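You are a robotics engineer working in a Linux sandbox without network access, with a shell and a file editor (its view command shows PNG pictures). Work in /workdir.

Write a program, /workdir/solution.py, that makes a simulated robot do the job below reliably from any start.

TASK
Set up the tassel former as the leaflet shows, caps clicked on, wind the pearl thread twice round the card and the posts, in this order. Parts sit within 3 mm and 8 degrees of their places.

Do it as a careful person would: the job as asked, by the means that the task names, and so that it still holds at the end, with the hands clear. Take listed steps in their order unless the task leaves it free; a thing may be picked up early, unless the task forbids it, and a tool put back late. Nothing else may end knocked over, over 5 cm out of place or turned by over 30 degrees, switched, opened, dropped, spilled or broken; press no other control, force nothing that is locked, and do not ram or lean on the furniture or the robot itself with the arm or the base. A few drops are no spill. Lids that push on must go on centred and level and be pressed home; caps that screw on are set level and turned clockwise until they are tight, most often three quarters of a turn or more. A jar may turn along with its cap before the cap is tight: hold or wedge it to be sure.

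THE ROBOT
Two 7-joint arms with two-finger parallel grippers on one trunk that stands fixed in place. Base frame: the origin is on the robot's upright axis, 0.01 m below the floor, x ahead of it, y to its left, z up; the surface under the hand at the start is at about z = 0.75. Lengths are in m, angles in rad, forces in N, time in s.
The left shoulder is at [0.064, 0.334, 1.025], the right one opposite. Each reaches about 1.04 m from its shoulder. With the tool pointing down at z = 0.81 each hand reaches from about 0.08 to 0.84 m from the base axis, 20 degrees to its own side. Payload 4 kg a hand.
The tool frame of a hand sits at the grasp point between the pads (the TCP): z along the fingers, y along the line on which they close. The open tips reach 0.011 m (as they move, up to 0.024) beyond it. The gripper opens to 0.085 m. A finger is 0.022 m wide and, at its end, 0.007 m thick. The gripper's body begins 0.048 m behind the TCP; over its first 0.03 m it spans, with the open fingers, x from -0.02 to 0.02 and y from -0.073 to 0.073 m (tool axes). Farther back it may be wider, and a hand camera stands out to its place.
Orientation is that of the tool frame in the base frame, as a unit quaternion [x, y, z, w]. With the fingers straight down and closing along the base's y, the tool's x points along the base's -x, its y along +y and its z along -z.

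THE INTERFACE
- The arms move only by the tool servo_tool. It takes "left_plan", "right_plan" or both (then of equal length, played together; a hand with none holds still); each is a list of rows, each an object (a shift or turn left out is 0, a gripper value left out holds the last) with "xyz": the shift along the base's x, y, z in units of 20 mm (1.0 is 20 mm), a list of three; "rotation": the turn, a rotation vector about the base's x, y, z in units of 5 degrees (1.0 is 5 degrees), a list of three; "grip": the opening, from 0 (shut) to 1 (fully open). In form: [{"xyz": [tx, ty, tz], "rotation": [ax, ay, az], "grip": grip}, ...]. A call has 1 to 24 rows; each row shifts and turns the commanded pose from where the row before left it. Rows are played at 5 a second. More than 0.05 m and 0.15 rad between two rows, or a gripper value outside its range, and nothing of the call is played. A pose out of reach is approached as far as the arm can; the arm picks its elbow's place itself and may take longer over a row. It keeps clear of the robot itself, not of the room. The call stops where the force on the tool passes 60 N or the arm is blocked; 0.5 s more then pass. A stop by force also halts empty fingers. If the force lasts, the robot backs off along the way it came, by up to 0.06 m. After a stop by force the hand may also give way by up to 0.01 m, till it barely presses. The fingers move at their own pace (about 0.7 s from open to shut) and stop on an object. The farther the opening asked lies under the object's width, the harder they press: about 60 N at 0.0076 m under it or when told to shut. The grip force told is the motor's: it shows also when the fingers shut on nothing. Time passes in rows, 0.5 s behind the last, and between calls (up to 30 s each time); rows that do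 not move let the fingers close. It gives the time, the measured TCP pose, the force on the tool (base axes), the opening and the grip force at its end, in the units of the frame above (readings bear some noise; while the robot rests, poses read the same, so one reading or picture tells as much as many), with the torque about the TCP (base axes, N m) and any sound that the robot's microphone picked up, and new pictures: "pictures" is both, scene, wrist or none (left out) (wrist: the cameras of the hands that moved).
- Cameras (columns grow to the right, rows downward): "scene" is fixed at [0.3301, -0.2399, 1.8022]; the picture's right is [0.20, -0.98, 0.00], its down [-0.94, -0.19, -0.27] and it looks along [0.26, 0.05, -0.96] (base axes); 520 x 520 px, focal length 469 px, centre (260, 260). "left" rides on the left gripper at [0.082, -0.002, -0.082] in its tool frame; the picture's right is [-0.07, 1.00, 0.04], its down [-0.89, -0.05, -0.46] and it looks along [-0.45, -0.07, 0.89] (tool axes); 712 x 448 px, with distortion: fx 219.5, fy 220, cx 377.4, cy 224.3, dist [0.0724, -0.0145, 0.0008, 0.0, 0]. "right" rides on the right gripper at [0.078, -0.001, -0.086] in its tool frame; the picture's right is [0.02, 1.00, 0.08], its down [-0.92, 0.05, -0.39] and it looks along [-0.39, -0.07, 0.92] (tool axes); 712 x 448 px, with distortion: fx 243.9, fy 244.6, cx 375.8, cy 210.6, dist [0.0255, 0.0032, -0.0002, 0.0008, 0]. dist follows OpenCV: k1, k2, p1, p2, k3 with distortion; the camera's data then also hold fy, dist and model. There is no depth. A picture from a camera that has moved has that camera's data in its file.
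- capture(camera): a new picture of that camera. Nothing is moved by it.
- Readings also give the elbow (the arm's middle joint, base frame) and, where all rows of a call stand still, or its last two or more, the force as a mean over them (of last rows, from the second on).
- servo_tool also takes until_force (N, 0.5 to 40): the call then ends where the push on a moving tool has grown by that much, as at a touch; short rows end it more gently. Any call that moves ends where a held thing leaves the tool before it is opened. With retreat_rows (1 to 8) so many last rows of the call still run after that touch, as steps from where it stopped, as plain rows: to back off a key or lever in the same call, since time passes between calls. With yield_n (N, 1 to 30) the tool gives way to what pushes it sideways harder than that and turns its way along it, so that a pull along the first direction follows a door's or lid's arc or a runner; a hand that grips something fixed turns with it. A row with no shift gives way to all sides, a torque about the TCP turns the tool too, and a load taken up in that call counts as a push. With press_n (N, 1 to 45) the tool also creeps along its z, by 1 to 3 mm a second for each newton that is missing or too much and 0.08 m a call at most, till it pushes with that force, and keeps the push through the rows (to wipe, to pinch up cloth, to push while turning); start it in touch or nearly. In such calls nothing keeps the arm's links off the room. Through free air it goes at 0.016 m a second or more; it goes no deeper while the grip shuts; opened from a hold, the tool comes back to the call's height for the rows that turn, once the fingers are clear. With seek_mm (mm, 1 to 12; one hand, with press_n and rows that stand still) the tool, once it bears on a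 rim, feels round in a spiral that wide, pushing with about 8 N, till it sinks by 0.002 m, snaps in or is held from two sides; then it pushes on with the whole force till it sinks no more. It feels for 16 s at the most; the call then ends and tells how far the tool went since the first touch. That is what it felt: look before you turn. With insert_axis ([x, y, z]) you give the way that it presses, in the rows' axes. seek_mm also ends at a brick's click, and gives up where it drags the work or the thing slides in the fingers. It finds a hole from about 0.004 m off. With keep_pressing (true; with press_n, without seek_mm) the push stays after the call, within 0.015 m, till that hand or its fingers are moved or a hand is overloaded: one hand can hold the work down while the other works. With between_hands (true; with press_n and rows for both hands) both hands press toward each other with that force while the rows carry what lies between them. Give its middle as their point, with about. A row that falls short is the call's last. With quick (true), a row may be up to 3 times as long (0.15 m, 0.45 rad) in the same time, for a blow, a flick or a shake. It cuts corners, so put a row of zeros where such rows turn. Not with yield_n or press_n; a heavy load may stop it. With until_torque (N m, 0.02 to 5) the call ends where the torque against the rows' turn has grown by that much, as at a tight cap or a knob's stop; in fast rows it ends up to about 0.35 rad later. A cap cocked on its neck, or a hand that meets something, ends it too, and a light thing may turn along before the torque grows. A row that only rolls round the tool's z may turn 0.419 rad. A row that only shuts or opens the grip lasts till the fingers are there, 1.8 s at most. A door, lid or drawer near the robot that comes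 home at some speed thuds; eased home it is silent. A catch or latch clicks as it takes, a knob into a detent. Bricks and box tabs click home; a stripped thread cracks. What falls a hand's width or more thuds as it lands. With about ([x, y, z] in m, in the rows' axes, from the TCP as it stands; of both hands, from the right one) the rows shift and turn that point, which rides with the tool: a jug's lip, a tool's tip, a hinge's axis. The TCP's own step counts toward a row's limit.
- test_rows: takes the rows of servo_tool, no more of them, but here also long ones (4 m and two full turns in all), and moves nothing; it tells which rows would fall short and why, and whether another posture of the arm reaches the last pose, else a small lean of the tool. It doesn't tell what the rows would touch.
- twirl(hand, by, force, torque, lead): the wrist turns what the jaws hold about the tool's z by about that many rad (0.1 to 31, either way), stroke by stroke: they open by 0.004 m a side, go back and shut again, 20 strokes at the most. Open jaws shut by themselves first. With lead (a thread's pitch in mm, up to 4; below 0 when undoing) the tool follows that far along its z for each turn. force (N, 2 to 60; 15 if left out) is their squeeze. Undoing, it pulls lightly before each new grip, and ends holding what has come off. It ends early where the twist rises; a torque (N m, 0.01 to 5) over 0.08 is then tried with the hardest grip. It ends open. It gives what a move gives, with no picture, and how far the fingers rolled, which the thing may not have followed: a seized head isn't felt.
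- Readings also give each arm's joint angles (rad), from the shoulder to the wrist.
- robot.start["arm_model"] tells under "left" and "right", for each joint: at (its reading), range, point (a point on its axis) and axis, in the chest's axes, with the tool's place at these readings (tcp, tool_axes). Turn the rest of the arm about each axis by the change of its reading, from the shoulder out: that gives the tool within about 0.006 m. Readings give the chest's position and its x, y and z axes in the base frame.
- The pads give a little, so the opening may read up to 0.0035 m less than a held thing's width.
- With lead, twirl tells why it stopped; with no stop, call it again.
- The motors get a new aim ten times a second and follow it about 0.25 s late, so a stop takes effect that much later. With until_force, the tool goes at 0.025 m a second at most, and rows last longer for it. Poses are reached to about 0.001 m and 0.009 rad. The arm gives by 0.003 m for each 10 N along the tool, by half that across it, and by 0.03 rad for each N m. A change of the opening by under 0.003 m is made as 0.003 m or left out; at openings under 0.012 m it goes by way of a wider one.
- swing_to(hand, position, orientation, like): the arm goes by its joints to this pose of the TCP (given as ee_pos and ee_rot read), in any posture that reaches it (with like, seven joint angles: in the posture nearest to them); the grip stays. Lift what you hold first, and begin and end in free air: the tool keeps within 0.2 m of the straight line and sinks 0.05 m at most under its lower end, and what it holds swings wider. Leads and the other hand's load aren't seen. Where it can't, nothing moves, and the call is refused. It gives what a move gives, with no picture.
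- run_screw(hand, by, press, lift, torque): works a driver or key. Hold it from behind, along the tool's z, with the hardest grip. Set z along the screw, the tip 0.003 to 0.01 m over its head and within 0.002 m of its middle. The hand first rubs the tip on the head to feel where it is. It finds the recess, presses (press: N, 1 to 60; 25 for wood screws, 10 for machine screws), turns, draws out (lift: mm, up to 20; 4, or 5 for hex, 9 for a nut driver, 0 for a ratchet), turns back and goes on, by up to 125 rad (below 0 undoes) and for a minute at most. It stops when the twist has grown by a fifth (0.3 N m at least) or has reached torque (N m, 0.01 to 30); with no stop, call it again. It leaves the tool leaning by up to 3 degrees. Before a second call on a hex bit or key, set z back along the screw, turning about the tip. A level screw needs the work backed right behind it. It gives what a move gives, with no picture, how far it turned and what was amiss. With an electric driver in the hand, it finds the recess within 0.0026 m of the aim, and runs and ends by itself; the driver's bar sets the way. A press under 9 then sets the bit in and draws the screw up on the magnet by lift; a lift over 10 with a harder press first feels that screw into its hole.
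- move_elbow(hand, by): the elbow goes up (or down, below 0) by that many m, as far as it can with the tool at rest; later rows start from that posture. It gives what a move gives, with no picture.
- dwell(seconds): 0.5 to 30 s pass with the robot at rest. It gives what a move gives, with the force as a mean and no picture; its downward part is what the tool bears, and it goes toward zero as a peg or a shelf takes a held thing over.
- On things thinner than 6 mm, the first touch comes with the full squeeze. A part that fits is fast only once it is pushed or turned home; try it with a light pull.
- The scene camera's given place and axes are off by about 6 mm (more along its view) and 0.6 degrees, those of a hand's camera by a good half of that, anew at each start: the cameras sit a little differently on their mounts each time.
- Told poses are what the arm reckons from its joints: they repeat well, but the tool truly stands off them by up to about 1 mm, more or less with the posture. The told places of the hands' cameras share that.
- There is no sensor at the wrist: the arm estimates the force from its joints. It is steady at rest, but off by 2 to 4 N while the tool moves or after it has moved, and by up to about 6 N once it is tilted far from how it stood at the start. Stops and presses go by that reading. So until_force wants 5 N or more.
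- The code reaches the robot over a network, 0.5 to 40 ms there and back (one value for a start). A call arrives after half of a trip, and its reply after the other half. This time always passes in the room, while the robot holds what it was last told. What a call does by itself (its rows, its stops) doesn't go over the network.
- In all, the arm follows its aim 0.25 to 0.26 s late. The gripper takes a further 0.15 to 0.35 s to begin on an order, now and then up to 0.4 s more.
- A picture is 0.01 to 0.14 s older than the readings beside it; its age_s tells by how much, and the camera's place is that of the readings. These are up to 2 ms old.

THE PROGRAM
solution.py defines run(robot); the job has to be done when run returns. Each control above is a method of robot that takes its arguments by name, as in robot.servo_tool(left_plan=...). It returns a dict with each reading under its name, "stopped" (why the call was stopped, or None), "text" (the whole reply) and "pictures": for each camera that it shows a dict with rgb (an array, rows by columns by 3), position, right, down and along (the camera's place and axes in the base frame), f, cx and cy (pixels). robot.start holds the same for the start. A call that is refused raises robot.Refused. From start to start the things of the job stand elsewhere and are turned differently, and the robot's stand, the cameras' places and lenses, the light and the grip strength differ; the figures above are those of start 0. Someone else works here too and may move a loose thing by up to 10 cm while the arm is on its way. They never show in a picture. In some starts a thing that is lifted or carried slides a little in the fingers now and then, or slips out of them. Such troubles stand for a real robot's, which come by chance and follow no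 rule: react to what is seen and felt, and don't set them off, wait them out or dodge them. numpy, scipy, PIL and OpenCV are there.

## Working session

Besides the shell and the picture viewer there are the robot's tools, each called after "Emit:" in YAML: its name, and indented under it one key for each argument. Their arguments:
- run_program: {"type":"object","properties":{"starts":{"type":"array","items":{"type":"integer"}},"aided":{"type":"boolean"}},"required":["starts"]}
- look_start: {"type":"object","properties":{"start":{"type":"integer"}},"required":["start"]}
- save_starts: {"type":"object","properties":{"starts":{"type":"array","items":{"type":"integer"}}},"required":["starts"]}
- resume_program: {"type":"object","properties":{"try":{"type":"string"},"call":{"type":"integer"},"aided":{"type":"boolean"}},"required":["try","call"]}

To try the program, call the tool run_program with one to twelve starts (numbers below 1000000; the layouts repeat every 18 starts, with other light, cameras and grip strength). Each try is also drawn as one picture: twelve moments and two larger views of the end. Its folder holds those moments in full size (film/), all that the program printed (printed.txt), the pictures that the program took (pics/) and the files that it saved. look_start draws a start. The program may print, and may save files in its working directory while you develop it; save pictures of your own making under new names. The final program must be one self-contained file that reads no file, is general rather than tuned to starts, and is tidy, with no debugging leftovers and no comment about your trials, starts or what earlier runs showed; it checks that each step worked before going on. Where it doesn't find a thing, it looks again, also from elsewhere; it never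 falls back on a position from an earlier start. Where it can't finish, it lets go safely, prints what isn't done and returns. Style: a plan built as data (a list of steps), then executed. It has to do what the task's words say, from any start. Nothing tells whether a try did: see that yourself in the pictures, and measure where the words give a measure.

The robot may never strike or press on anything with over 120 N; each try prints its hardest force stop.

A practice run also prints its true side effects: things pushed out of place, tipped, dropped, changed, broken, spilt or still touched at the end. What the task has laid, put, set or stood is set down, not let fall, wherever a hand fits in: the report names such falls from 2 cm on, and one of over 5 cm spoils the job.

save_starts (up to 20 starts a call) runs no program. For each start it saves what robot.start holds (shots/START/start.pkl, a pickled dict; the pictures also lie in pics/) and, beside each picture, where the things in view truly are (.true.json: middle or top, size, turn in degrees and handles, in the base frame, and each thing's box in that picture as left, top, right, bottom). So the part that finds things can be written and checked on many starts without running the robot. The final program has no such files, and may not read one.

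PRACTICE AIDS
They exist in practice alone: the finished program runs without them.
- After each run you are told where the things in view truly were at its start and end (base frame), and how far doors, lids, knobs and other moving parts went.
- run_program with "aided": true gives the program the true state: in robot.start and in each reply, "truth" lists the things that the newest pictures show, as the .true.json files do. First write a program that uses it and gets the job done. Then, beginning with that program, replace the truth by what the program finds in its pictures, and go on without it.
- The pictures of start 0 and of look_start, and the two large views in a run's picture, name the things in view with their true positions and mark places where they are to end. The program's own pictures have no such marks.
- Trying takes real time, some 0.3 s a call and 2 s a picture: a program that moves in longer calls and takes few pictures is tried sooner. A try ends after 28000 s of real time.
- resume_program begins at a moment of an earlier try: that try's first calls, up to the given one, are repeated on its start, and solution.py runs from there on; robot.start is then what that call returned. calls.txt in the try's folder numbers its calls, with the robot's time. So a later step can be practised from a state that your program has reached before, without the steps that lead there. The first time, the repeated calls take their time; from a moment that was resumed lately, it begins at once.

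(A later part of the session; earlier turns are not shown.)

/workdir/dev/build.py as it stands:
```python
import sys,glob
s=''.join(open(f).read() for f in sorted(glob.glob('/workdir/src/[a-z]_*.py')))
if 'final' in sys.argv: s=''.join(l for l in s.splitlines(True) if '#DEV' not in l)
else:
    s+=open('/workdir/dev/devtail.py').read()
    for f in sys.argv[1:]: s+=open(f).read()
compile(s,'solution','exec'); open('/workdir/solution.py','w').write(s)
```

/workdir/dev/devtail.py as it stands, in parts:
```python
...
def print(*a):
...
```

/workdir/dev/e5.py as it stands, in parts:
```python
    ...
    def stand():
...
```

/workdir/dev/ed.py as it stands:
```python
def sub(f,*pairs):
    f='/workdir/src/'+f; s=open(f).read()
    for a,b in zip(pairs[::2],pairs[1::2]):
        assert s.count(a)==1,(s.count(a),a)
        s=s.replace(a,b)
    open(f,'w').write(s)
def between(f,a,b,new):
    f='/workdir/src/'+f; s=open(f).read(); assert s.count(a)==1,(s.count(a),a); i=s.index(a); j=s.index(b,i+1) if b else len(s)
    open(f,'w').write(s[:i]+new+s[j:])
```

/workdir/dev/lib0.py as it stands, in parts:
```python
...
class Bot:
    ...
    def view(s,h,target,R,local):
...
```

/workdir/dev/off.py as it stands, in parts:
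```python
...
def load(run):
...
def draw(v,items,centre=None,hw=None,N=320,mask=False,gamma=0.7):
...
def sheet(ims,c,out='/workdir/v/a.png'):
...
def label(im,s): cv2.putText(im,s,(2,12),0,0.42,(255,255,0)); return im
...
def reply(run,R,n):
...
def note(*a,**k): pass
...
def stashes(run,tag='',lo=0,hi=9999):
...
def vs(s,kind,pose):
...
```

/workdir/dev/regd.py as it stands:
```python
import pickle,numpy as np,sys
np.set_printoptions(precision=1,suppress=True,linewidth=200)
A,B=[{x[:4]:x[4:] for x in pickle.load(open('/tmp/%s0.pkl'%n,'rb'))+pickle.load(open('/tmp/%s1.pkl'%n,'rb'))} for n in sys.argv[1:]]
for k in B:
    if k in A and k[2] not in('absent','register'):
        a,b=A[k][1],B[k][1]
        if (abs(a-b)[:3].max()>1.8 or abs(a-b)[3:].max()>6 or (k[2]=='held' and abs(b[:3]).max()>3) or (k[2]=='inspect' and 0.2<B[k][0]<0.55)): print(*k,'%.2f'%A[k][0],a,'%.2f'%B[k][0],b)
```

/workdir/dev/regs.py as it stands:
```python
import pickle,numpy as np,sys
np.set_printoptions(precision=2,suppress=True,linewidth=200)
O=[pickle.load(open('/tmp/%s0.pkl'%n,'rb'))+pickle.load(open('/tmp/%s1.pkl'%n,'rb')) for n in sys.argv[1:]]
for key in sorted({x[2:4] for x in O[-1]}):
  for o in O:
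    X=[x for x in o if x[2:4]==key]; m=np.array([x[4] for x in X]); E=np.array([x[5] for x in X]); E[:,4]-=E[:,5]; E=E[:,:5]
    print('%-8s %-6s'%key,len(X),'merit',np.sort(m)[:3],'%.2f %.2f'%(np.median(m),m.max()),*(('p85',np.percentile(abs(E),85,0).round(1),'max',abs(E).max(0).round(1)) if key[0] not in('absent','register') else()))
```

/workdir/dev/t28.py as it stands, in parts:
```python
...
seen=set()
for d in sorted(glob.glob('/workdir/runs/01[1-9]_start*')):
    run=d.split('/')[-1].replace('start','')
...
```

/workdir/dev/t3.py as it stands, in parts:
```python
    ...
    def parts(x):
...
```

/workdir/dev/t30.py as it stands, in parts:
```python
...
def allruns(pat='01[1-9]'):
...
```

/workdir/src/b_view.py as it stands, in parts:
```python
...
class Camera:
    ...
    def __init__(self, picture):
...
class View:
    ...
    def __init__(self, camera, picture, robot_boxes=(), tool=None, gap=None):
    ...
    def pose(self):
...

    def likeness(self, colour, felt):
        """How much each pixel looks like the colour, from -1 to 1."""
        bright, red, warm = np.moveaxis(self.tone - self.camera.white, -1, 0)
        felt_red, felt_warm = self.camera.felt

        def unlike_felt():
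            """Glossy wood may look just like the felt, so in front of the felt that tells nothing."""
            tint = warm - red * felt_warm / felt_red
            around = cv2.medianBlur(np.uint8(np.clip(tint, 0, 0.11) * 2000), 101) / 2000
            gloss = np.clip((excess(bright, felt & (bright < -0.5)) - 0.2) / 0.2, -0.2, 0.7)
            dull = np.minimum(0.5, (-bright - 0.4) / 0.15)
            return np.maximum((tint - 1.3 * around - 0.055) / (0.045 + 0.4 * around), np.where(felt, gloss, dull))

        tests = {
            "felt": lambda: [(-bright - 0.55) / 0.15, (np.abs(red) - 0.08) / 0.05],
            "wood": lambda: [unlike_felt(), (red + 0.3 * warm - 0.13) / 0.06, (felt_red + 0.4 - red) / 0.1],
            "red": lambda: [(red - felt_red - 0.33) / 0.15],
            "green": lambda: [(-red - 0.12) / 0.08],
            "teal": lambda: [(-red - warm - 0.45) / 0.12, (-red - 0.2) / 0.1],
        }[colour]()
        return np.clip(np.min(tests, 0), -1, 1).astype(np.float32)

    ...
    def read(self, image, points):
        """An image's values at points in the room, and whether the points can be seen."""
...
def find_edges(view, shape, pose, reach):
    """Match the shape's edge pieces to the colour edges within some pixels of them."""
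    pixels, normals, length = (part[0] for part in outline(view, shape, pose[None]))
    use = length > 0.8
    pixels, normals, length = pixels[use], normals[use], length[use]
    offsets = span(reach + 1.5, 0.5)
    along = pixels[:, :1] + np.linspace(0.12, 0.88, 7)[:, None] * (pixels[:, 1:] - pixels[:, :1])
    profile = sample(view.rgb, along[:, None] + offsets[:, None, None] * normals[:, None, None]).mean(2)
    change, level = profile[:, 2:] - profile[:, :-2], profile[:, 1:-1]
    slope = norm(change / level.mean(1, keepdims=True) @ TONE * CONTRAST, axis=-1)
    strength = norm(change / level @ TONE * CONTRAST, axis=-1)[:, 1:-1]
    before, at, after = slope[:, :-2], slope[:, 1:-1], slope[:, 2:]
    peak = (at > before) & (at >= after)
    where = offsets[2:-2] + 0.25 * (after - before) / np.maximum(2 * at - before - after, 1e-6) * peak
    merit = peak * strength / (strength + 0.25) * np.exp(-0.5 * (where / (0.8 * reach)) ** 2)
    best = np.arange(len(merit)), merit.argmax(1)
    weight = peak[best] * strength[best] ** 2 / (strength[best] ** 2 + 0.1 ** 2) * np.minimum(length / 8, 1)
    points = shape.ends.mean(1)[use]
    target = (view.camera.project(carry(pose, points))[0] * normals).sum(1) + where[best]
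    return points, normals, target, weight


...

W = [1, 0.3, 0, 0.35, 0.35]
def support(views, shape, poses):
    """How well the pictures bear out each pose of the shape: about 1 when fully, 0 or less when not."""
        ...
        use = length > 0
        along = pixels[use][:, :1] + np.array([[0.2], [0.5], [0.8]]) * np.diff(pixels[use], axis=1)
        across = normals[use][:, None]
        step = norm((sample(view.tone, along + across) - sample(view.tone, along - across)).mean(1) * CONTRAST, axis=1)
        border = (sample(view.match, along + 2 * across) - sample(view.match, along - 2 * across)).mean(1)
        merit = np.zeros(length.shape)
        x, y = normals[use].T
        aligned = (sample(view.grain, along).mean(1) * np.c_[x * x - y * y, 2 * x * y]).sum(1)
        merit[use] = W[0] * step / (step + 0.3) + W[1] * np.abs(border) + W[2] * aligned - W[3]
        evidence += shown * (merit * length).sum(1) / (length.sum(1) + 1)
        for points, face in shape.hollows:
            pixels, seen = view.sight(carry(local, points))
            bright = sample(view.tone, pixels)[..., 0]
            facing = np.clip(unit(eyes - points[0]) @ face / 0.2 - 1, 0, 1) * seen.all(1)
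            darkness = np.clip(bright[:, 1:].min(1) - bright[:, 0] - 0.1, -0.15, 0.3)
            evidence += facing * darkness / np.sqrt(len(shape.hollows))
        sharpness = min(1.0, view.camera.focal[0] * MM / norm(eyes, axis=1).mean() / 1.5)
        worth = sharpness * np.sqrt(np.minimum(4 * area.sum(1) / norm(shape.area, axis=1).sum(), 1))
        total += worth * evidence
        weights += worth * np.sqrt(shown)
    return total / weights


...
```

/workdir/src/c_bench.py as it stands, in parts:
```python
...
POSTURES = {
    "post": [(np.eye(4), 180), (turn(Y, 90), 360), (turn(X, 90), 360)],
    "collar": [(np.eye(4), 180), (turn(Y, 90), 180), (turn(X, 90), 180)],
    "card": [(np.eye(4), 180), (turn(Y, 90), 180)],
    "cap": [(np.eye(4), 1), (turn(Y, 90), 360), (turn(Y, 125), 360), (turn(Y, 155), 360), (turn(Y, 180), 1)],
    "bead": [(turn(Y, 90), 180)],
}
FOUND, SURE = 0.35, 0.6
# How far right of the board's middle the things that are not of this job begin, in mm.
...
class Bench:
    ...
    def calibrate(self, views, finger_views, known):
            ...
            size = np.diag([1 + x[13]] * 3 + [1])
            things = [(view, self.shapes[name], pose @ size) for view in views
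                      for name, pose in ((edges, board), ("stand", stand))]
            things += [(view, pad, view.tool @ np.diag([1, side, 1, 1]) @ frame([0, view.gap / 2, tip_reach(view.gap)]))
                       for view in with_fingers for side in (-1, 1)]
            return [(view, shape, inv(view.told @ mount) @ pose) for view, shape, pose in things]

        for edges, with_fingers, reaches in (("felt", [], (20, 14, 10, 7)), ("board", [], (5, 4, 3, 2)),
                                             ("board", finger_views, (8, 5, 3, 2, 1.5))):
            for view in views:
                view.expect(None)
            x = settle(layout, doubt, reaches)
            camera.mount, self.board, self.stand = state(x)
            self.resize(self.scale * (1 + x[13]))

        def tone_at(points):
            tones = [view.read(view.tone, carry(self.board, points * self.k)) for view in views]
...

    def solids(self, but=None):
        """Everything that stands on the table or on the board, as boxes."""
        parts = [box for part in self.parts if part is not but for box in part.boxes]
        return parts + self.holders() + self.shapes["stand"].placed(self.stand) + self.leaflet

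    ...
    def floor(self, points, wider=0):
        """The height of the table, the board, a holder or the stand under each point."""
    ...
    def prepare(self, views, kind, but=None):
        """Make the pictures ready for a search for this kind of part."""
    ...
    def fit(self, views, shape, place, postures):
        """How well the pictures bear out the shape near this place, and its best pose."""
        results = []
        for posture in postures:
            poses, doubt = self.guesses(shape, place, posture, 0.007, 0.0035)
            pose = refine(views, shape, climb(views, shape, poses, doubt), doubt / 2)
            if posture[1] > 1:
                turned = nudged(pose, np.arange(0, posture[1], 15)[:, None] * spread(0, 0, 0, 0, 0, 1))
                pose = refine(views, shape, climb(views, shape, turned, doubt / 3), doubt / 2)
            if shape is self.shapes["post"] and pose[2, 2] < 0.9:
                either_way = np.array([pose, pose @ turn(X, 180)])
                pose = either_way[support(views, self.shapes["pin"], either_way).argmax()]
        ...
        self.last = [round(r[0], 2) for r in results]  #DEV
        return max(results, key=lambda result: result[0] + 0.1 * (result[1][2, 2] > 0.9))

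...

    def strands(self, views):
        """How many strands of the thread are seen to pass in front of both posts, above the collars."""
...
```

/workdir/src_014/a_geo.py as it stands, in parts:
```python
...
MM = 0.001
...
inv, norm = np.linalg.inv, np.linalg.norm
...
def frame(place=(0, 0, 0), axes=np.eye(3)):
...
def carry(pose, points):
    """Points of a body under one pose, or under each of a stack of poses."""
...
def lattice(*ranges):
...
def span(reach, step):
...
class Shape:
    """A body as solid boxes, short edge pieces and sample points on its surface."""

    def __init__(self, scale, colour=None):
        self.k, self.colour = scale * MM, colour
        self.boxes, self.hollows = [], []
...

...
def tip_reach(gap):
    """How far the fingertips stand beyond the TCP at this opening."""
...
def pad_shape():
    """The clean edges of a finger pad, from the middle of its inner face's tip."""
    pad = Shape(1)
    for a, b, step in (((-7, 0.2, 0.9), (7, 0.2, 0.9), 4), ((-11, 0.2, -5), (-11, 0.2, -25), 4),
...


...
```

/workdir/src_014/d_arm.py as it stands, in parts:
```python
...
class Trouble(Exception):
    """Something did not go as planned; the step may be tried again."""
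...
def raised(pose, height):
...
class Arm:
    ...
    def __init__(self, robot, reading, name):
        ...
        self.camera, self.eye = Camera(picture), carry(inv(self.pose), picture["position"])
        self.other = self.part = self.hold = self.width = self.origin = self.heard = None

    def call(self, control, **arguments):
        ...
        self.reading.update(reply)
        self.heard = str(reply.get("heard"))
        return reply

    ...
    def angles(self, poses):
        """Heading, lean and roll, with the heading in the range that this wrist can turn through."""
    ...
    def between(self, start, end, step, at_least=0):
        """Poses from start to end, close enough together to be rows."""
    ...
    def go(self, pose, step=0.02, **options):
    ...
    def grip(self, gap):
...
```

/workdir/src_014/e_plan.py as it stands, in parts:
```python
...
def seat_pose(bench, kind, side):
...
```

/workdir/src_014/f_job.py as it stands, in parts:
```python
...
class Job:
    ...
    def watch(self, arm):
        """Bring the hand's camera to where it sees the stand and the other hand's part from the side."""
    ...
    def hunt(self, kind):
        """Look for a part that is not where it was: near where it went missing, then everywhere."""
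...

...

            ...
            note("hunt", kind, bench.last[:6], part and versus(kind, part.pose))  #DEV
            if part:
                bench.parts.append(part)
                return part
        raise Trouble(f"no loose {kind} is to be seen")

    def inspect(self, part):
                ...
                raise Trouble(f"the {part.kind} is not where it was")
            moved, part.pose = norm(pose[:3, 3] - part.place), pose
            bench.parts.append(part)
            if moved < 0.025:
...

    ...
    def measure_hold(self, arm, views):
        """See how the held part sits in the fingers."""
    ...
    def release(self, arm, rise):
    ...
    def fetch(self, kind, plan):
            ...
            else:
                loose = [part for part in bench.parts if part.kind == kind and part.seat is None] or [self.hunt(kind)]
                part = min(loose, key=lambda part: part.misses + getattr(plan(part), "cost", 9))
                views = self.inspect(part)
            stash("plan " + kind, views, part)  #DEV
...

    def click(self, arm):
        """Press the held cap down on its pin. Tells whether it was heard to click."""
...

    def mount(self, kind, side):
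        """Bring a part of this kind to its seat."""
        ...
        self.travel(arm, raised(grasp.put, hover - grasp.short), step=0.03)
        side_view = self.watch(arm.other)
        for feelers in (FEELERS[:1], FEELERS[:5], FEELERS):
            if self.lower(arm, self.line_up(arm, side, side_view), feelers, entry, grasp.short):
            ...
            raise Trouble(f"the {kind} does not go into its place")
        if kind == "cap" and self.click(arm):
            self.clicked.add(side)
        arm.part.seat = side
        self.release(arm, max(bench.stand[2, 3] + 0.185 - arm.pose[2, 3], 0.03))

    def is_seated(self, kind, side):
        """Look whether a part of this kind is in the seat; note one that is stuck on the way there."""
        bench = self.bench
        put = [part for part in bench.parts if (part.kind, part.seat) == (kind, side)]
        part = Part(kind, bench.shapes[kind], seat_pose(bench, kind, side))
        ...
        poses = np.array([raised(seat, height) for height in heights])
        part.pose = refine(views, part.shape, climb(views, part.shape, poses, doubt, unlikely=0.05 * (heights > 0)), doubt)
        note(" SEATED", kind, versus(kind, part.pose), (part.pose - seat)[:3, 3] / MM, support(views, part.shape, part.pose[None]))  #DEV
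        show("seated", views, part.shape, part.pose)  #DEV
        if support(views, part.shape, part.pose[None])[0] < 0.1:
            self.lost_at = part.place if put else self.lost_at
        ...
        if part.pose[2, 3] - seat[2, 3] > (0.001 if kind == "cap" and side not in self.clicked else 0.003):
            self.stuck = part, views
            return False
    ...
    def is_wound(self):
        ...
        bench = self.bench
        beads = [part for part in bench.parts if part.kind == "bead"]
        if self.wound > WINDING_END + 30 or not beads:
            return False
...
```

```bash
cd /workdir/runs; grep -h "held\|lower" 013_start9/log.txt | awk -F'[# ]' '$2>=95&&$2<=115'| cut -c1-120; grep -h "held\|lower" 014_start23/log.txt | awk -F'[# ]' '$2>=148&&$2<=165'| cut -c1-120;  grep -h "held\|lower" 013_start13/log.txt | awk -F'[# ]' '$2>=140&&$2<=155||$2>=72&&$2<=90'| cut -c1-120; cd ../dev; python3 - <<'EOF'
from off import *
W[:]=[.5,.15,.8,.44,.25]
ims=[]
for run,n in [('013_9',100),('014_23',150),('013_13',144),('013_13',72)]:
  for s,job,V,part in stashes(run,'held',n,n):
    T0=part.pose; job.measure_hold(job.right,V)
    for v in V:
        for T in (T0,part.pose): ims.append(label(draw(v,[(part.shape,T)],part.place,0.035 if part.kind=='collar' else .08,260),run+' %.2f'%support([v],part.shape,T[None])[0]))
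sheet(ims,4)
EOF
```

```text
#100  held [-0.38 -0.10 -0.02] [0.26 -5.0 0.04] <0.2 -0.4 -1.0 y-0 t5/1> [0.83 0.37]
#103  lower [0 0] 6 left 0.57 entry 90.2 [0.20 0.57] [0.70 -2.6 0.80]
#150  held [-1.17 -0.22 0.32] [0.04 -9.3 -0.04] <-1.1 -0.1 -1.7 y0 t9/1> [0.90 0.05]
#153  held [1.18 0.11 -0.79] [0.23 2.3 0.18] <-0.6 -0.8 -1.1 y0 t3/11> [0.37 0.00]
#155  lower [0 0] 6 left 93.1 entry 90.4 [0.66 0.35] [-2.4 -1.00 0.40]
#159  held [0.08 0.15 0.34] [-0.05 0.90 0.02] <-0.7 -0.2 -1.5 y0 t1/8> [0.56 0.00]
#162  lower [0 0] 6 left 1.54 entry 90.4 [0.39 -0.57] [-3.9 -2.3 4.4]
#72  held [-3.0 0.50 4.1] [0.50 0.30 0.17] <-0.7 -2.2 9.5 y-0 t1/2> [0.33 0.76]
#75  held [-0.54 0.32 1.70] [-0.25 0.58 -0.04] <0.0 -2.5 8.1 y-0 t1/1> [0.46 0.79]
#77  lower [0 0] 6 left 7.3 entry 19.5 [0.35 0.08] [0.00 0.10 1.50]
#78  lower [0 0] 10 left 7.2 entry 19.5 [0.15 -0.12] [-0.10 0.20 2.7]
#79  lower [0 0] 15 left 7.1 entry 19.5 [0.55 0.08] [-0.10 -1.60 14.7]
#83  held [-2.2 0.26 3.1] [-0.03 0.72 -0.23] <-0.8 -2.3 3.3 y-0 t1/1> [0.50 0.82]
#86  held [-0.48 -0.33 1.08] [0.01 0.07 -0.02] <-0.6 -2.0 3.3 y0 t0/1> [0.45 0.82]
#88  lower [0 0] 6 left 20.8 entry 19.5 [0.32 0.02] [-2.1 -0.40 4.4]
#144  held [-0.13 0.50 2.6] [0.18 -6.1 -0.20] <-1.2 -1.4 -1.4 y0 t6/1> [0.76 0.44]
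#147  held [1.60 0.50 -0.77] [0.23 6.2 -0.38] <0.1 -1.7 0.5 y1 t6/6> [0.72 0.52]
#150  held [-0.18 0.02 -0.31] [-0.16 0.03 0.04] <-0.1 -1.8 0.6 y1 t0/1> [0.83 0.35]
#153  lower [0 0] 6 left -0.23 entry 89.7 [0.19 -0.63] [-0.40 0.10 3.8]
```

View /workdir/v/a.png

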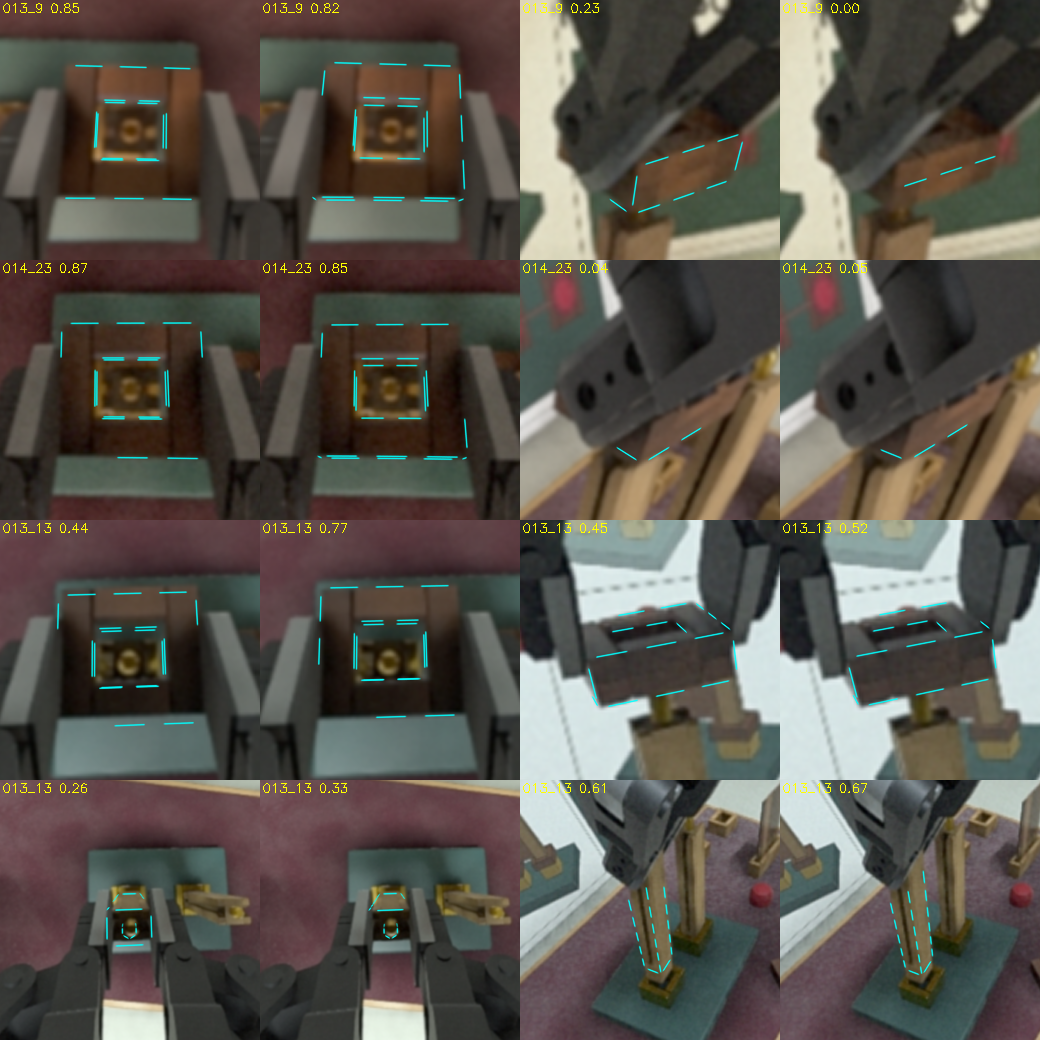

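```bash
cd /workdir/dev; python3 - <<'EOF'
from ed import *
sub('b_view.py','    return total / weights\n','    return total / weights.mean()\n')
EOF
python3 reg.py "[.5,.15,.8,.44,.25]" 0 c & python3 reg.py "[.5,.15,.8,.44,.25]" 1 c; wait; python3 regd.py b c | grep -v "013_5\|014_27\|-0\.[0-9][0-9] \["; python3 regs.py c
```

```text
013_12 182 seated card 0.51 [ 0.1 -0.1 -0.9  0.   1.   1. ] 0.55 [ 0.5 -2.2 -1.3  0.   1.   1. ]
013_4 59 seated post 0.79 [ 0.4 -0.2  0.4  0.   1.   1. ] 0.81 [ 0.4 -0.2 15.6  0.   0.   1. ]
013_9 100 held collar 0.62 [ 0.3 -0.4  4.4 -0.3  9.3  1. ] 0.72 [ 0.3 -0.5  0.2 -0.3  2.4  1. ]
014_32 262 inspect cap 1.06 [  0.4  -1.3   0.1  -0.  164.2 180. ] 1.04 [ -0.   -1.4  -0.3   0.  175.3 180. ]
014_32 90 seated post 0.73 [ 0.3 -0.2 -0.7  0.   1.   1. ] 0.74 [ 0.4 -0.2  5.6  0.   0.   1. ]
014_35 153 inspect card 0.54 [ 0.9  0.2 -0.5  0.2  1.4  2. ] 0.54 [ 0.9  0.2 -0.5  0.2  1.4  2. ]
014_35 283 inspect bead 1.07 [-0.2  0.   0.8 -0.  88.5  0. ] 1.07 [-0.2  0.   0.7 -0.  95.   0. ]
014_41 266 inspect cap 0.81 [ 2.9  1.1 -0.4  0.  77.6 90. ] 0.70 [ 4.9  3.5  0.8 -0.  19.4 90. ]
013_13 72 held post 0.61 [ 0.5 -0.4 11.9 -0.5  0.6  2. ] 0.70 [ 0.1 -0.3  2.9 -0.3  1.6  2. ]
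013_13 75 held post 0.70 [ 0.6 -0.4  8.1 -0.2  0.6  1. ] 0.69 [ 0.8 -0.6  7.6  0.   0.6  1. ]
013_13 83 held post 0.74 [-0.  -0.3  3.1 -0.5  0.6  1. ] 0.74 [ 0.  -0.3  3.2 -0.8  0.7  1. ]
013_13 86 held post 0.72 [ 0.5 -0.4  2.5  0.3  0.3  1. ] 0.73 [ 0.5 -0.4  3.1  0.2  0.5  1. ]
013_16 320 inspect bead 0.92 [-0.8 -0.7  0.  -0.  89.2  0. ] 0.91 [-0.8 -0.6 -0.   0.  95.9  0. ]
013_3 167 seated card 0.48 [-0.6  0.3 -0.1  0.   1.   1. ] 0.50 [ 0.2 -2.6 -0.7  0.   1.   1. ]
014_23 150 held collar 0.71 [-0.9  0.2  0.2  0.4  9.1  1. ] 0.71 [-0.4 -0.2  0.7  0.4  0.4  1. ]
014_33 143 inspect card 0.57 [ 1.3  0.1 -0.7  0.5  0.9  0. ] 0.50 [-1.   0.6 -2.2  1.   4.1  0. ]
014_36 125 inspect collar 0.39 [-0.6 -0.3 -0.1 -0.   0.6  0. ] 0.39 [-0.6 -0.3 -0.1 -0.1  0.4  0. ]
014_36 176 inspect collar 0.37 [-0.7 -0.1 -0.4 -0.1  0.9  0. ] 0.37 [-0.7 -0.1 -0.4 -0.1  0.9  0. ]
014_36 340 inspect collar 0.37 [-0.9  0.1 -0.1 -0.1  1.   0. ] 0.37 [-0.9  0.1 -0.1 -0.1  1.   0. ]
014_43 287 inspect bead 0.95 [-0.9  0.5 -0.8  0.  92.   0. ] 0.96 [-0.9  0.4 -0.7  0.  85.3  0. ]
absent   cap    53 merit [-0.54 -0.53 -0.53] -0.45 0.00
absent   card   19 merit [0.06 0.18 0.19] 0.26 0.41
absent   collar 58 merit [-0.15 -0.1  -0.09] 0.00 0.10
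absent   post   20 merit [-0.51 -0.48 -0.48] -0.41 -0.21
held     cap    41 merit [0.55 0.57 0.57] 0.65 0.81 p85 [0.7 1.2 1.6 0.  4.2] max [1.2 1.5 2.2 0.  7. ]
held     card   25 merit [0.48 0.5  0.54] 0.64 0.75 p85 [0.8 0.8 1.  0.7 0.7] max [1.5 1.2 1.8 1.5 1.8]
held     collar 51 merit [0.53 0.58 0.59] 0.70 0.79 p85 [0.6 0.6 0.9 0.6 1.8] max [1.2 1.3 1.9 1.  8.5]
held     post   56 merit [0.51 0.52 0.52] 0.64 0.74 p85 [0.7 0.7 1.7 0.7 0.5] max [1.  1.1 7.6 1.6 0.8]
inspect  bead   46 merit [-0.43 -0.4  -0.37] 0.98 1.10 p85 [ 2.1  2.1  1.3  0.  93.2] max [45.2 11.6  3.5  0.  96.7]
inspect  cap    56 merit [-0.62 -0.46  0.04] 0.95 1.08 p85 [ 62.6 321.1 101.3   0.    3.7] max [156.1 574.8 137.    0.   70.6]
inspect  card   24 merit [0.4  0.41 0.41] 0.61 0.71 p85 [ 14.4 371.9  95.3  10.2  89.7] max [ 14.7 372.1  95.7  10.2  89.8]
inspect  collar 53 merit [-0.59 -0.56 -0.12] 0.69 0.95 p85 [1.  1.5 1.3 0.6 1.1] max [108.8 187.6   9.7  88.5   9.5]
inspect  post   42 merit [0.72 0.8  0.81] 0.92 1.04 p85 [0.9 1.  0.8 0.7 0.2] max [3.8 2.1 1.2 4.3 0.5]
register stand  171 merit [0.48 0.51 0.52] 0.64 0.85
seated   cap    37 merit [0.93 0.94 0.95] 1.02 1.06 p85 [0.6 0.4 0.4 0.  0. ] max [1.1 0.5 1.6 0.  1. ]
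seated   card   24 merit [0.28 0.3  0.31] 0.49 0.64 p85 [0.5 1.9 1.6 0.  0. ] max [1.  2.6 2.1 0.  0. ]
seated   collar 38 merit [0.4  0.42 0.42] 0.48 0.55 p85 [0.5 0.6 0.3 0.  0. ] max [0.8 0.8 0.5 0.  0. ]
seated   post   42 merit [0.72 0.74 0.77] 0.86 1.00 p85 [0.4 0.3 0.6 0.  0. ] max [ 0.5  0.5 15.6  0.   1. ]
```

```bash
cd /workdir/dev; python3 - <<'EOF'
from ed import *
sub('b_view.py','W = [1, 0.3, 0, 0.35, 0.35]','W = [.5,.15,.8,.44,.25]')
EOF
cat > t35.py <<'EOF'
# cap postures
from t30 import *
ims=[]
runs=[d.split('/')[-1].replace('start','') for d in sorted(glob.glob('/workdir/runs/01[1-9]_start*'))]
for run in runs[int(sys.argv[1])::2]:
  for s,job,V,part in stashes(run,'inspect cap'):
    b=job.bench; b.parts.remove(part); b.prepare(V,'cap')
    if norm(vs(s,'cap',part.pose)[:3])>15: continue
    m,T=b.fit(V,part.shape,part.place,POSTURES['cap']); e=vs(s,'cap',T); L=np.array(b.last)
    if e[5]>15 or L[0]-L[1:].max()<0.05: print(run,s['n'],L,e.round(1)); ims+=[label(draw(v,[],T[:3,3],0.022,130),'%s %d t%d'%(run[2:],s['n'],e[5])) for v in (V*3)[:3]]
pickle.dump(ims,open('/tmp/i%s.pkl'%sys.argv[1],'wb'))
EOF
python3 t35.py 0 & python3 t35.py 1; wait; python3 -c "
from off import *
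sheet(pickle.load(open('/tmp/i0.pkl','rb'))+pickle.load(open('/tmp/i1.pkl','rb')),9)"
```

```text
012_0 245 [0.9  0.87 0.81 0.81 0.78] [ 0.2  0.7 -1.9  0.   2.2  0. ]
012_14 179 [0.86 0.85 0.85 1.17 1.16] [ -0.3  -0.7   0.5  -0.  159.6 180. ]
012_14 224 [0.88 0.86 0.87 1.21 1.23] [  0.7   0.4  -0.4   0.  178.5 180. ]
012_14 245 [0.61 0.99 0.5  0.5  0.54] [ 0.5  0.9 -0.8 -0.  89.7 84. ]
013_3 176 [0.84 0.79 0.64 0.68 0.7 ] [ 0.1  0.5 -0.5  0.   1.   0. ]
013_3 206 [0.85 0.8  0.75 0.75 0.74] [-0.6  0.3 -1.   0.   2.7  0. ]
014_23 206 [0.97 0.92 0.86 0.86 0.85] [-0.1  0.7 -1.3  0.   1.8  0. ]
013_11 228 [0.94 0.9  0.81 0.81 0.82] [ 0.3 -0.  -0.9  0.   1.7  0. ]
013_13 227 [0.86 0.83 0.67 0.68 0.71] [-0.7 -1.3 -0.4 -0.   5.6  0. ]
013_9 226 [1.02 0.98 0.93 0.88 0.89] [-0.5 -0.1 -1.  -0.   5.1  0. ]
013_9 260 [0.95 0.93 0.79 0.83 0.83] [ 0.3 -0.2 -1.1 -0.   6.3  0. ]
014_32 209 [0.73 0.72 0.83 1.03 1.05] [ -0.3  -1.3  -0.5  -0.  177.8 180. ]
014_32 262 [0.62 0.71 0.7  0.98 1.04] [ -0.   -1.4  -0.3   0.  175.3 180. ]
014_32 285 [0.43 0.8  0.33 0.36 0.36] [ 0.  -0.5  0.1 -0.  88.9 90. ]
014_41 266 [0.7  0.74 0.58 0.56 0.6 ] [ 4.9  3.5  0.8 -0.  19.4 90. ]
014_41 289 [0.9  0.86 0.81 0.8  0.78] [ 0.7 -0.3 -0.7  0.   2.   0. ]
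```

View /workdir/v/a.png

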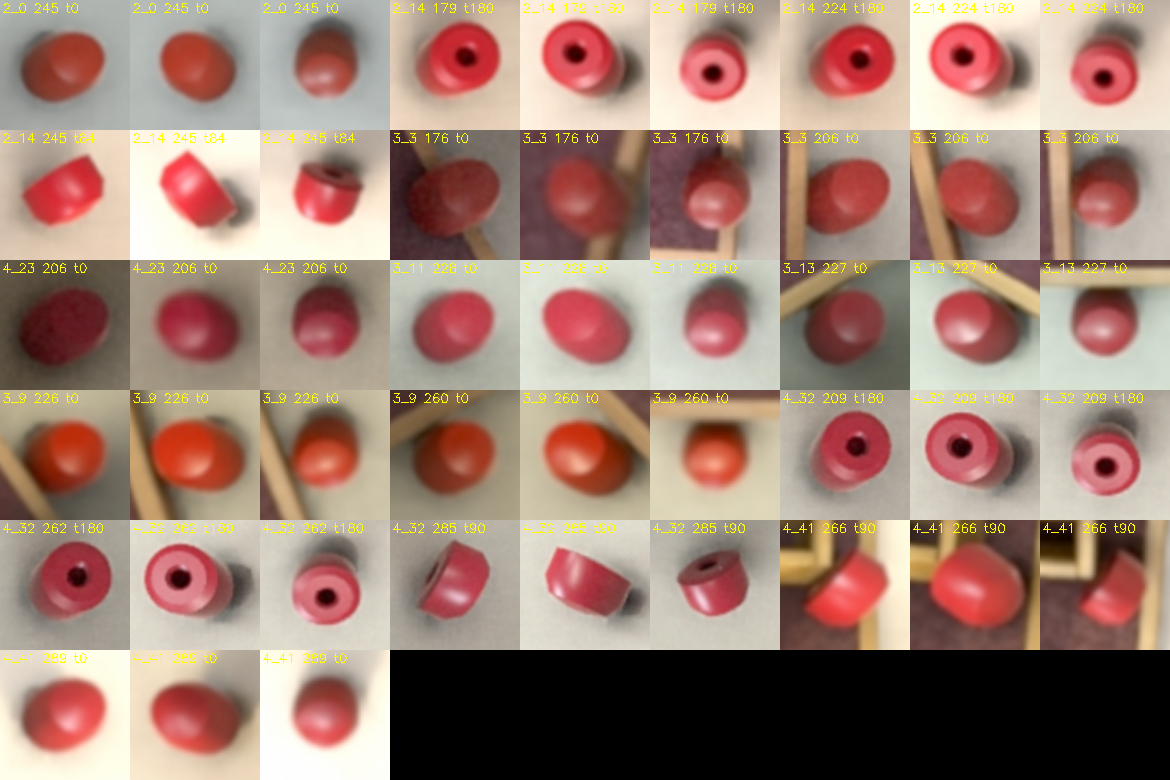

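```bash
cd /workdir/dev; python3 - <<'EOF'
from ed import *
sub('b_view.py','W = [.5,.15,.8,.44,.25]\n','','W[4] *','0.25 *',
'W[0] * step / (step + 0.3) + W[1] * np.abs(border) + W[2] * aligned - W[3]','0.5 * step / (step + 0.3) + 0.15 * np.abs(border) + 0.8 * aligned - 0.44',
'    return points, normals, target, weight\n','    return points, normals, target, weight * shape.trust\n')
sub('a_geo.py','''    def __init__(self, scale, colour=None):
        self.k, self.colour = scale * MM, colour''','''    def __init__(self, scale, colour=None, trust=1):
        self.k, self.colour, self.trust = scale * MM, colour, trust''','pad = Shape(1)','pad = Shape(1, trust=4)')
sub('c_bench.py','FOUND, SURE = 0.35, 0.6','FOUND, SURE = 0.3, 0.55','result[0] + 0.1 * (result[1][2, 2] > 0.9)','result[0] + 0.03 * (result[1][2, 2] > 0.96)',
'(8, 5, 3, 2, 1.5)','(12, 8, 5, 3, 2, 1.5)',
'''    def strands(self''','''    def gap_is_open(self, views):
        """Whether the stand's green shows between the posts, where the card's lower end belongs."""
        gap = carry(self.stand, lattice([0], span(8, 2), np.arange(53, 60)) * self.k)
        self.last = [np.mean(view.read(view.likeness("green"), gap)[0] > 0) for view in views]  #DEV
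        return np.mean([view.read(view.likeness("green"), gap)[0] > 0 for view in views]) > 0.15

    def strands(self''')
sub('b_view.py','def likeness(self, colour, felt):','def likeness(self, colour, felt=None):')
sub('d_arm.py','''self.origin = self.heard = None
''','''self.origin = None
        self.clicked = False
''','''        self.heard = str(reply.get("heard"))
''','''        self.clicked |= any(sound in str(reply.get("heard")) for sound in ("snap", "click"))
''')
sub('f_job.py','''            if part:
                bench.parts.append(part)
                return part
        raise Trouble(f"no loose {kind} is to be seen")
''','''            if part:
                bench.parts.append(part)
                return
''','''            moved, part.pose = norm(pose[:3, 3] - part.place), pose
''','''            skin, moved = carry(pose, part.shape.skin), norm(pose[:3, 3] - part.place)
            part.merit, part.pose = merit, raised(pose, max(bench.floor(skin).min() - skin[:, 2].min(), 0))
''','''                loose = [part for part in bench.parts if part.kind == kind and part.seat is None] or [self.hunt(kind)]
                part = min(loose, key=lambda part: part.misses + getattr(plan(part), "cost", 9))
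''','''                if all(part.misses > 1 and part.merit < SURE for part in bench.loose(kind)):
                    self.hunt(kind)
                if not bench.loose(kind):
                    raise Trouble(f"no loose {kind} is to be seen")
                part = min(bench.loose(kind), key=lambda part: part.misses + getattr(plan(part), "cost", 9))
''')
sub('c_bench.py','''    def solids(self''','''    def loose(self, kind):
        return [part for part in self.parts if part.kind == kind and part.seat is None]

    def solids(self''')
between('f_job.py','    def click(self','    def mount','''    def press(self, arm, top):
        """Press on a cap from above with the shut fingertips, till it is heard to click."""
        axes, lean = arm.pose[:3, :3], arm.angles(arm.pose)[1]
        touch = frame(top - axes @ [-min(0.6 * lean, 7.5) * MM, 0, tip_reach(0)], axes)
        arm.grip(0)
        for step in (0.003, 0.004):
            arm.go(raised(touch, 0.008), 0.008)
            arm.go(raised(touch, -0.02), step, until_force=40)
            note(" press", arm.clicked, (arm.pose - touch)[:3, 3] / MM, arm.read("ft_force"), str(arm.reading["stopped"])[:20])  #DEV
            arm.go(raised(arm.pose, 0.025), 0.008)
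            if arm.clicked:
                break

''')
sub('f_job.py','''        side_view = self.watch(arm.other)
''','''        side_view, arm.clicked = self.watch(arm.other), False
''','''        if kind == "cap" and self.click(arm):
            self.clicked.add(side)
        arm.part.seat = side
        self.release(arm, max(bench.stand[2, 3] + 0.185 - arm.pose[2, 3], 0.03))
''','''        arm.part.seat = side
        self.release(arm, max(bench.stand[2, 3] + 0.185 - arm.pose[2, 3], 0.03))
        if kind == "cap" and not arm.clicked:
            self.press(arm, carry(seat_pose(bench, kind, side), 10 * bench.k * Z))
        if kind == "cap" and arm.clicked:
            self.clicked.add(side)
''','unlikely=0.05 * (heights > 0)','unlikely=0.12 * (heights > 0)')
between('f_job.py','''        if support(views, part.shape, part.pose[None])[0] < 0.1:''','''            self.stuck = part''','''        merit, high = support(views, part.shape, part.pose[None])[0], part.pose[2, 3] - seat[2, 3] > 0.003
        there = merit > 0.25
        if kind == "card":
            there, high = (high and merit > SURE, True) if bench.gap_is_open(views) else (True, False)
            note(" gap", bench.last)  #DEV
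        if not there:
            self.lost_at = part.place if put else self.lost_at
            return False
        bench.parts.append(part)
        if high or kind == "cap" and side not in self.clicked:
''')
sub('f_job.py','''        beads = [part for part in bench.parts if part.kind == "bead"]
''','''        beads = bench.loose("bead")
''')
EOF
python3 - <<'EOF'
from t30 import *
for tag in ('seated collar','seated card'):
  o=[]
  for run in allruns():
    for s,job,V,part in stashes(run,tag):
        if s['more']['side']>=0: job.bench.gap_is_open(V); o.append(np.mean(job.bench.last))
  print(tag,np.sort(o))
EOF
```

```text
seated collar [0.1  0.13 0.17 0.24 0.25 0.25 0.31 0.34 0.36 0.41 0.41 0.42 0.43 0.44 0.46 0.47 0.48 0.49 0.51 0.52 0.52 0.53 0.53 0.54 0.54 0.56 0.56 0.62 0.66 0.67]
seated card [0. 0. 0. 0. 0. 0. 0. 0. 0. 0. 0. 0. 0. 0. 0. 0. 0. 0. 0. 0. 0. 0. 0. 0. 0. 0. 0. 0. 0. 0. 0.]
```

```bash
cd /workdir/dev; python3 - <<'EOF'
from ed import *
sub('c_bench.py','for view in views]) > 0.15','for view in views]) > 0.04')
EOF
python3 build.py; sed -n 1,60p mock.py | head -70
```

```text
# kinematics-only rehearsal on the true layouts
from off import *
import off,kin
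from truth import things
G=vars(off)
class Mock:
    class Refused(Exception): pass
    def __init__(s,start):
        s.start=pickle.load(open(f'/workdir/shots/{start}/start.pkl','rb')); s.q={h:np.array(s.start[h+'_joint angles']) for h in('left','right')}; s.gap=dict(left=.085,right=.085)
        s.n=s.elbows=0; s.low=9; s.rows=0; s.near=9; s.bad=[]; s.dq=[]
    def out(s,**k):
        s.n+=1; r=dict(stopped=None,pictures={},**k)
        for h,q in s.q.items():
            p,R,P,A=kin.fk(h,q); r.update({h+'_ee_pos':p,h+'_ee_rot':Rotation.from_matrix(R).as_quat(),h+'_elbow':P[3],h+'_joint angles':q,h+'_finger_gap':s.gap[h],h+'_ft_force':np.zeros(3)})
        return r
    def line(s,h):
        p,R,P,A=kin.fk(h,s.q[h]); return np.r_[np.linspace(P[3],P[5],8),np.linspace(P[5],p-.06*R[:,2],8)]
    def swing_to(s,hand,position,orientation,like):
        s.q[hand],e=kin.ik(hand,position,Rotation.from_quat(orientation).as_matrix(),55,like); return s.out()
    def move_elbow(s,hand,by):
        s.elbows+=1; q=s.q[hand]; p,R,P,A=kin.fk(hand,q); z=P[3,2]+by; sw=kin.swivel(hand,q)
        for i in range(60):
            _,_,P,A=kin.fk(hand,q)
            if abs(P[3,2]-z)<.002: break
            t,Q,P,A=kin.fk(hand,q); J=np.r_[np.cross(A,t-P).T,A.T]; N=np.linalg.svd(J)[2][-1]; dz=np.cross(A[:3],P[3]-P[:3])[:,2]@N[:3]
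            q=q+N*np.clip((z-P[3,2])/dz,-.08,.08); q=s.track(hand,q,p,R)
        s.q[hand]=q; return s.out()
    def track(s,h,q,p,R):
        for _ in range(2):
            t,Q,P,A=kin.fk(h,q); J=np.r_[np.cross(A,t-P).T,A.T]; e=np.r_[p-t,Rotation.from_matrix(R@Q.T).as_rotvec()]
            q=q+J.T@np.linalg.solve(J@J.T+1e-5*np.eye(6),e)
        s.low=min(s.low,P[3,2]); return q
    def servo_tool(s,left_plan=None,right_plan=None,until_force=None):
        h='left' if left_plan else 'right'; rows=left_plan or right_plan; q=s.q[h]; p,R,_,_=kin.fk(h,q); s.rows+=len(rows)
        if until_force==40: return s.out(heard='snap')
        for r in rows:
            if 'grip' in r:
                if 'xyz' in r or r['grip']*.085>s.gap[h]: s.gap[h]=r['grip']*.085
                elif r['grip']>0: s.gap[h]=r['grip']*.085+.004
                elif s.gap[h]<.017: s.gap[h]=.002
            if 'xyz' not in r: continue
            p=p+np.array(r['xyz'])*.02; R=Rotation.from_rotvec(np.radians(np.array(r['rotation'])*5)).as_matrix()@R
            assert norm(r['xyz'])<2.5 and norm(r['rotation'])*5*DEG<.15
            q0=q; q=s.q[h]=s.track(h,q,p,R); s.dq.append(np.abs(q-q0).max())
        s.near=min(s.near,norm(s.line('left')[:,None]-s.line('right'),axis=-1).min())
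        if (np.abs(q)>[3.05,2.19,3.05,2.53,3.05,2.04,3.05]).any() or q[5]<0.1 or q[3]<0.1: s.bad.append((s.n,h,q))
        return s.out()
def rehearse(s,change=None,verbose=False):
    d={'truth':things(s)+things((s+18)%36)}
    S=tpose(true(d,'stand')[0],True); tb=true(d,'board')[0]; B=tpose(tb); B[2,3]=S[2,3]; b=Bench(B,S,tb['size'][0]/.48)
    t=true(d,'leaf'); b.leaflet=leaflet_shape().placed((tpose(t[0],True)@frame([-0.0965,0,0]) if t else B@frame([0.16,0,-0.01]))@turn(Y,-55))[:1]; b.last=[]
    for k,n in (('post','grooved'),('collar','collar'),('card','lamin'),('cap','cap'),('bead','bead')):
        for t in true(d,n) or [dict(centre=[.85,.38,S[2,3]],yaw=0,tilt=90)]*(k=='bead'):
            same=[p for p in b.parts if p.kind==k]
            if any(norm(p.place[:2]-t['centre'][:2])<.02 for p in same) or len(same)>=2-(k in('card','bead')): continue
            b.parts.append(Part(k,b.shapes[k],b.rested(b.shapes[k],(tpose(t)@turn(Y,t['tilt']*(k in ROUND)))[None])[0] if k in('collar','cap','bead') else tpose(t)@frame(-Z*.0043*(k=='post'))))
    if change: change(b)
    G.update(support=lambda v,s,p:np.ones(len(p)),refine=lambda v,s,p,*a:p,climb=lambda v,s,p,*a,**k:p[0],note=(lambda *a:print(*a) if a[0] in(' plan','==','watch') else 0) if verbose else note)
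    nop=lambda *a,**k:None
    Bench.discover=classmethod(lambda c,v:b); Bench.calibrate=Bench.find_leaflet=Bench.prepare=Bench.search=Job.register=Job.measure_hold=nop
```

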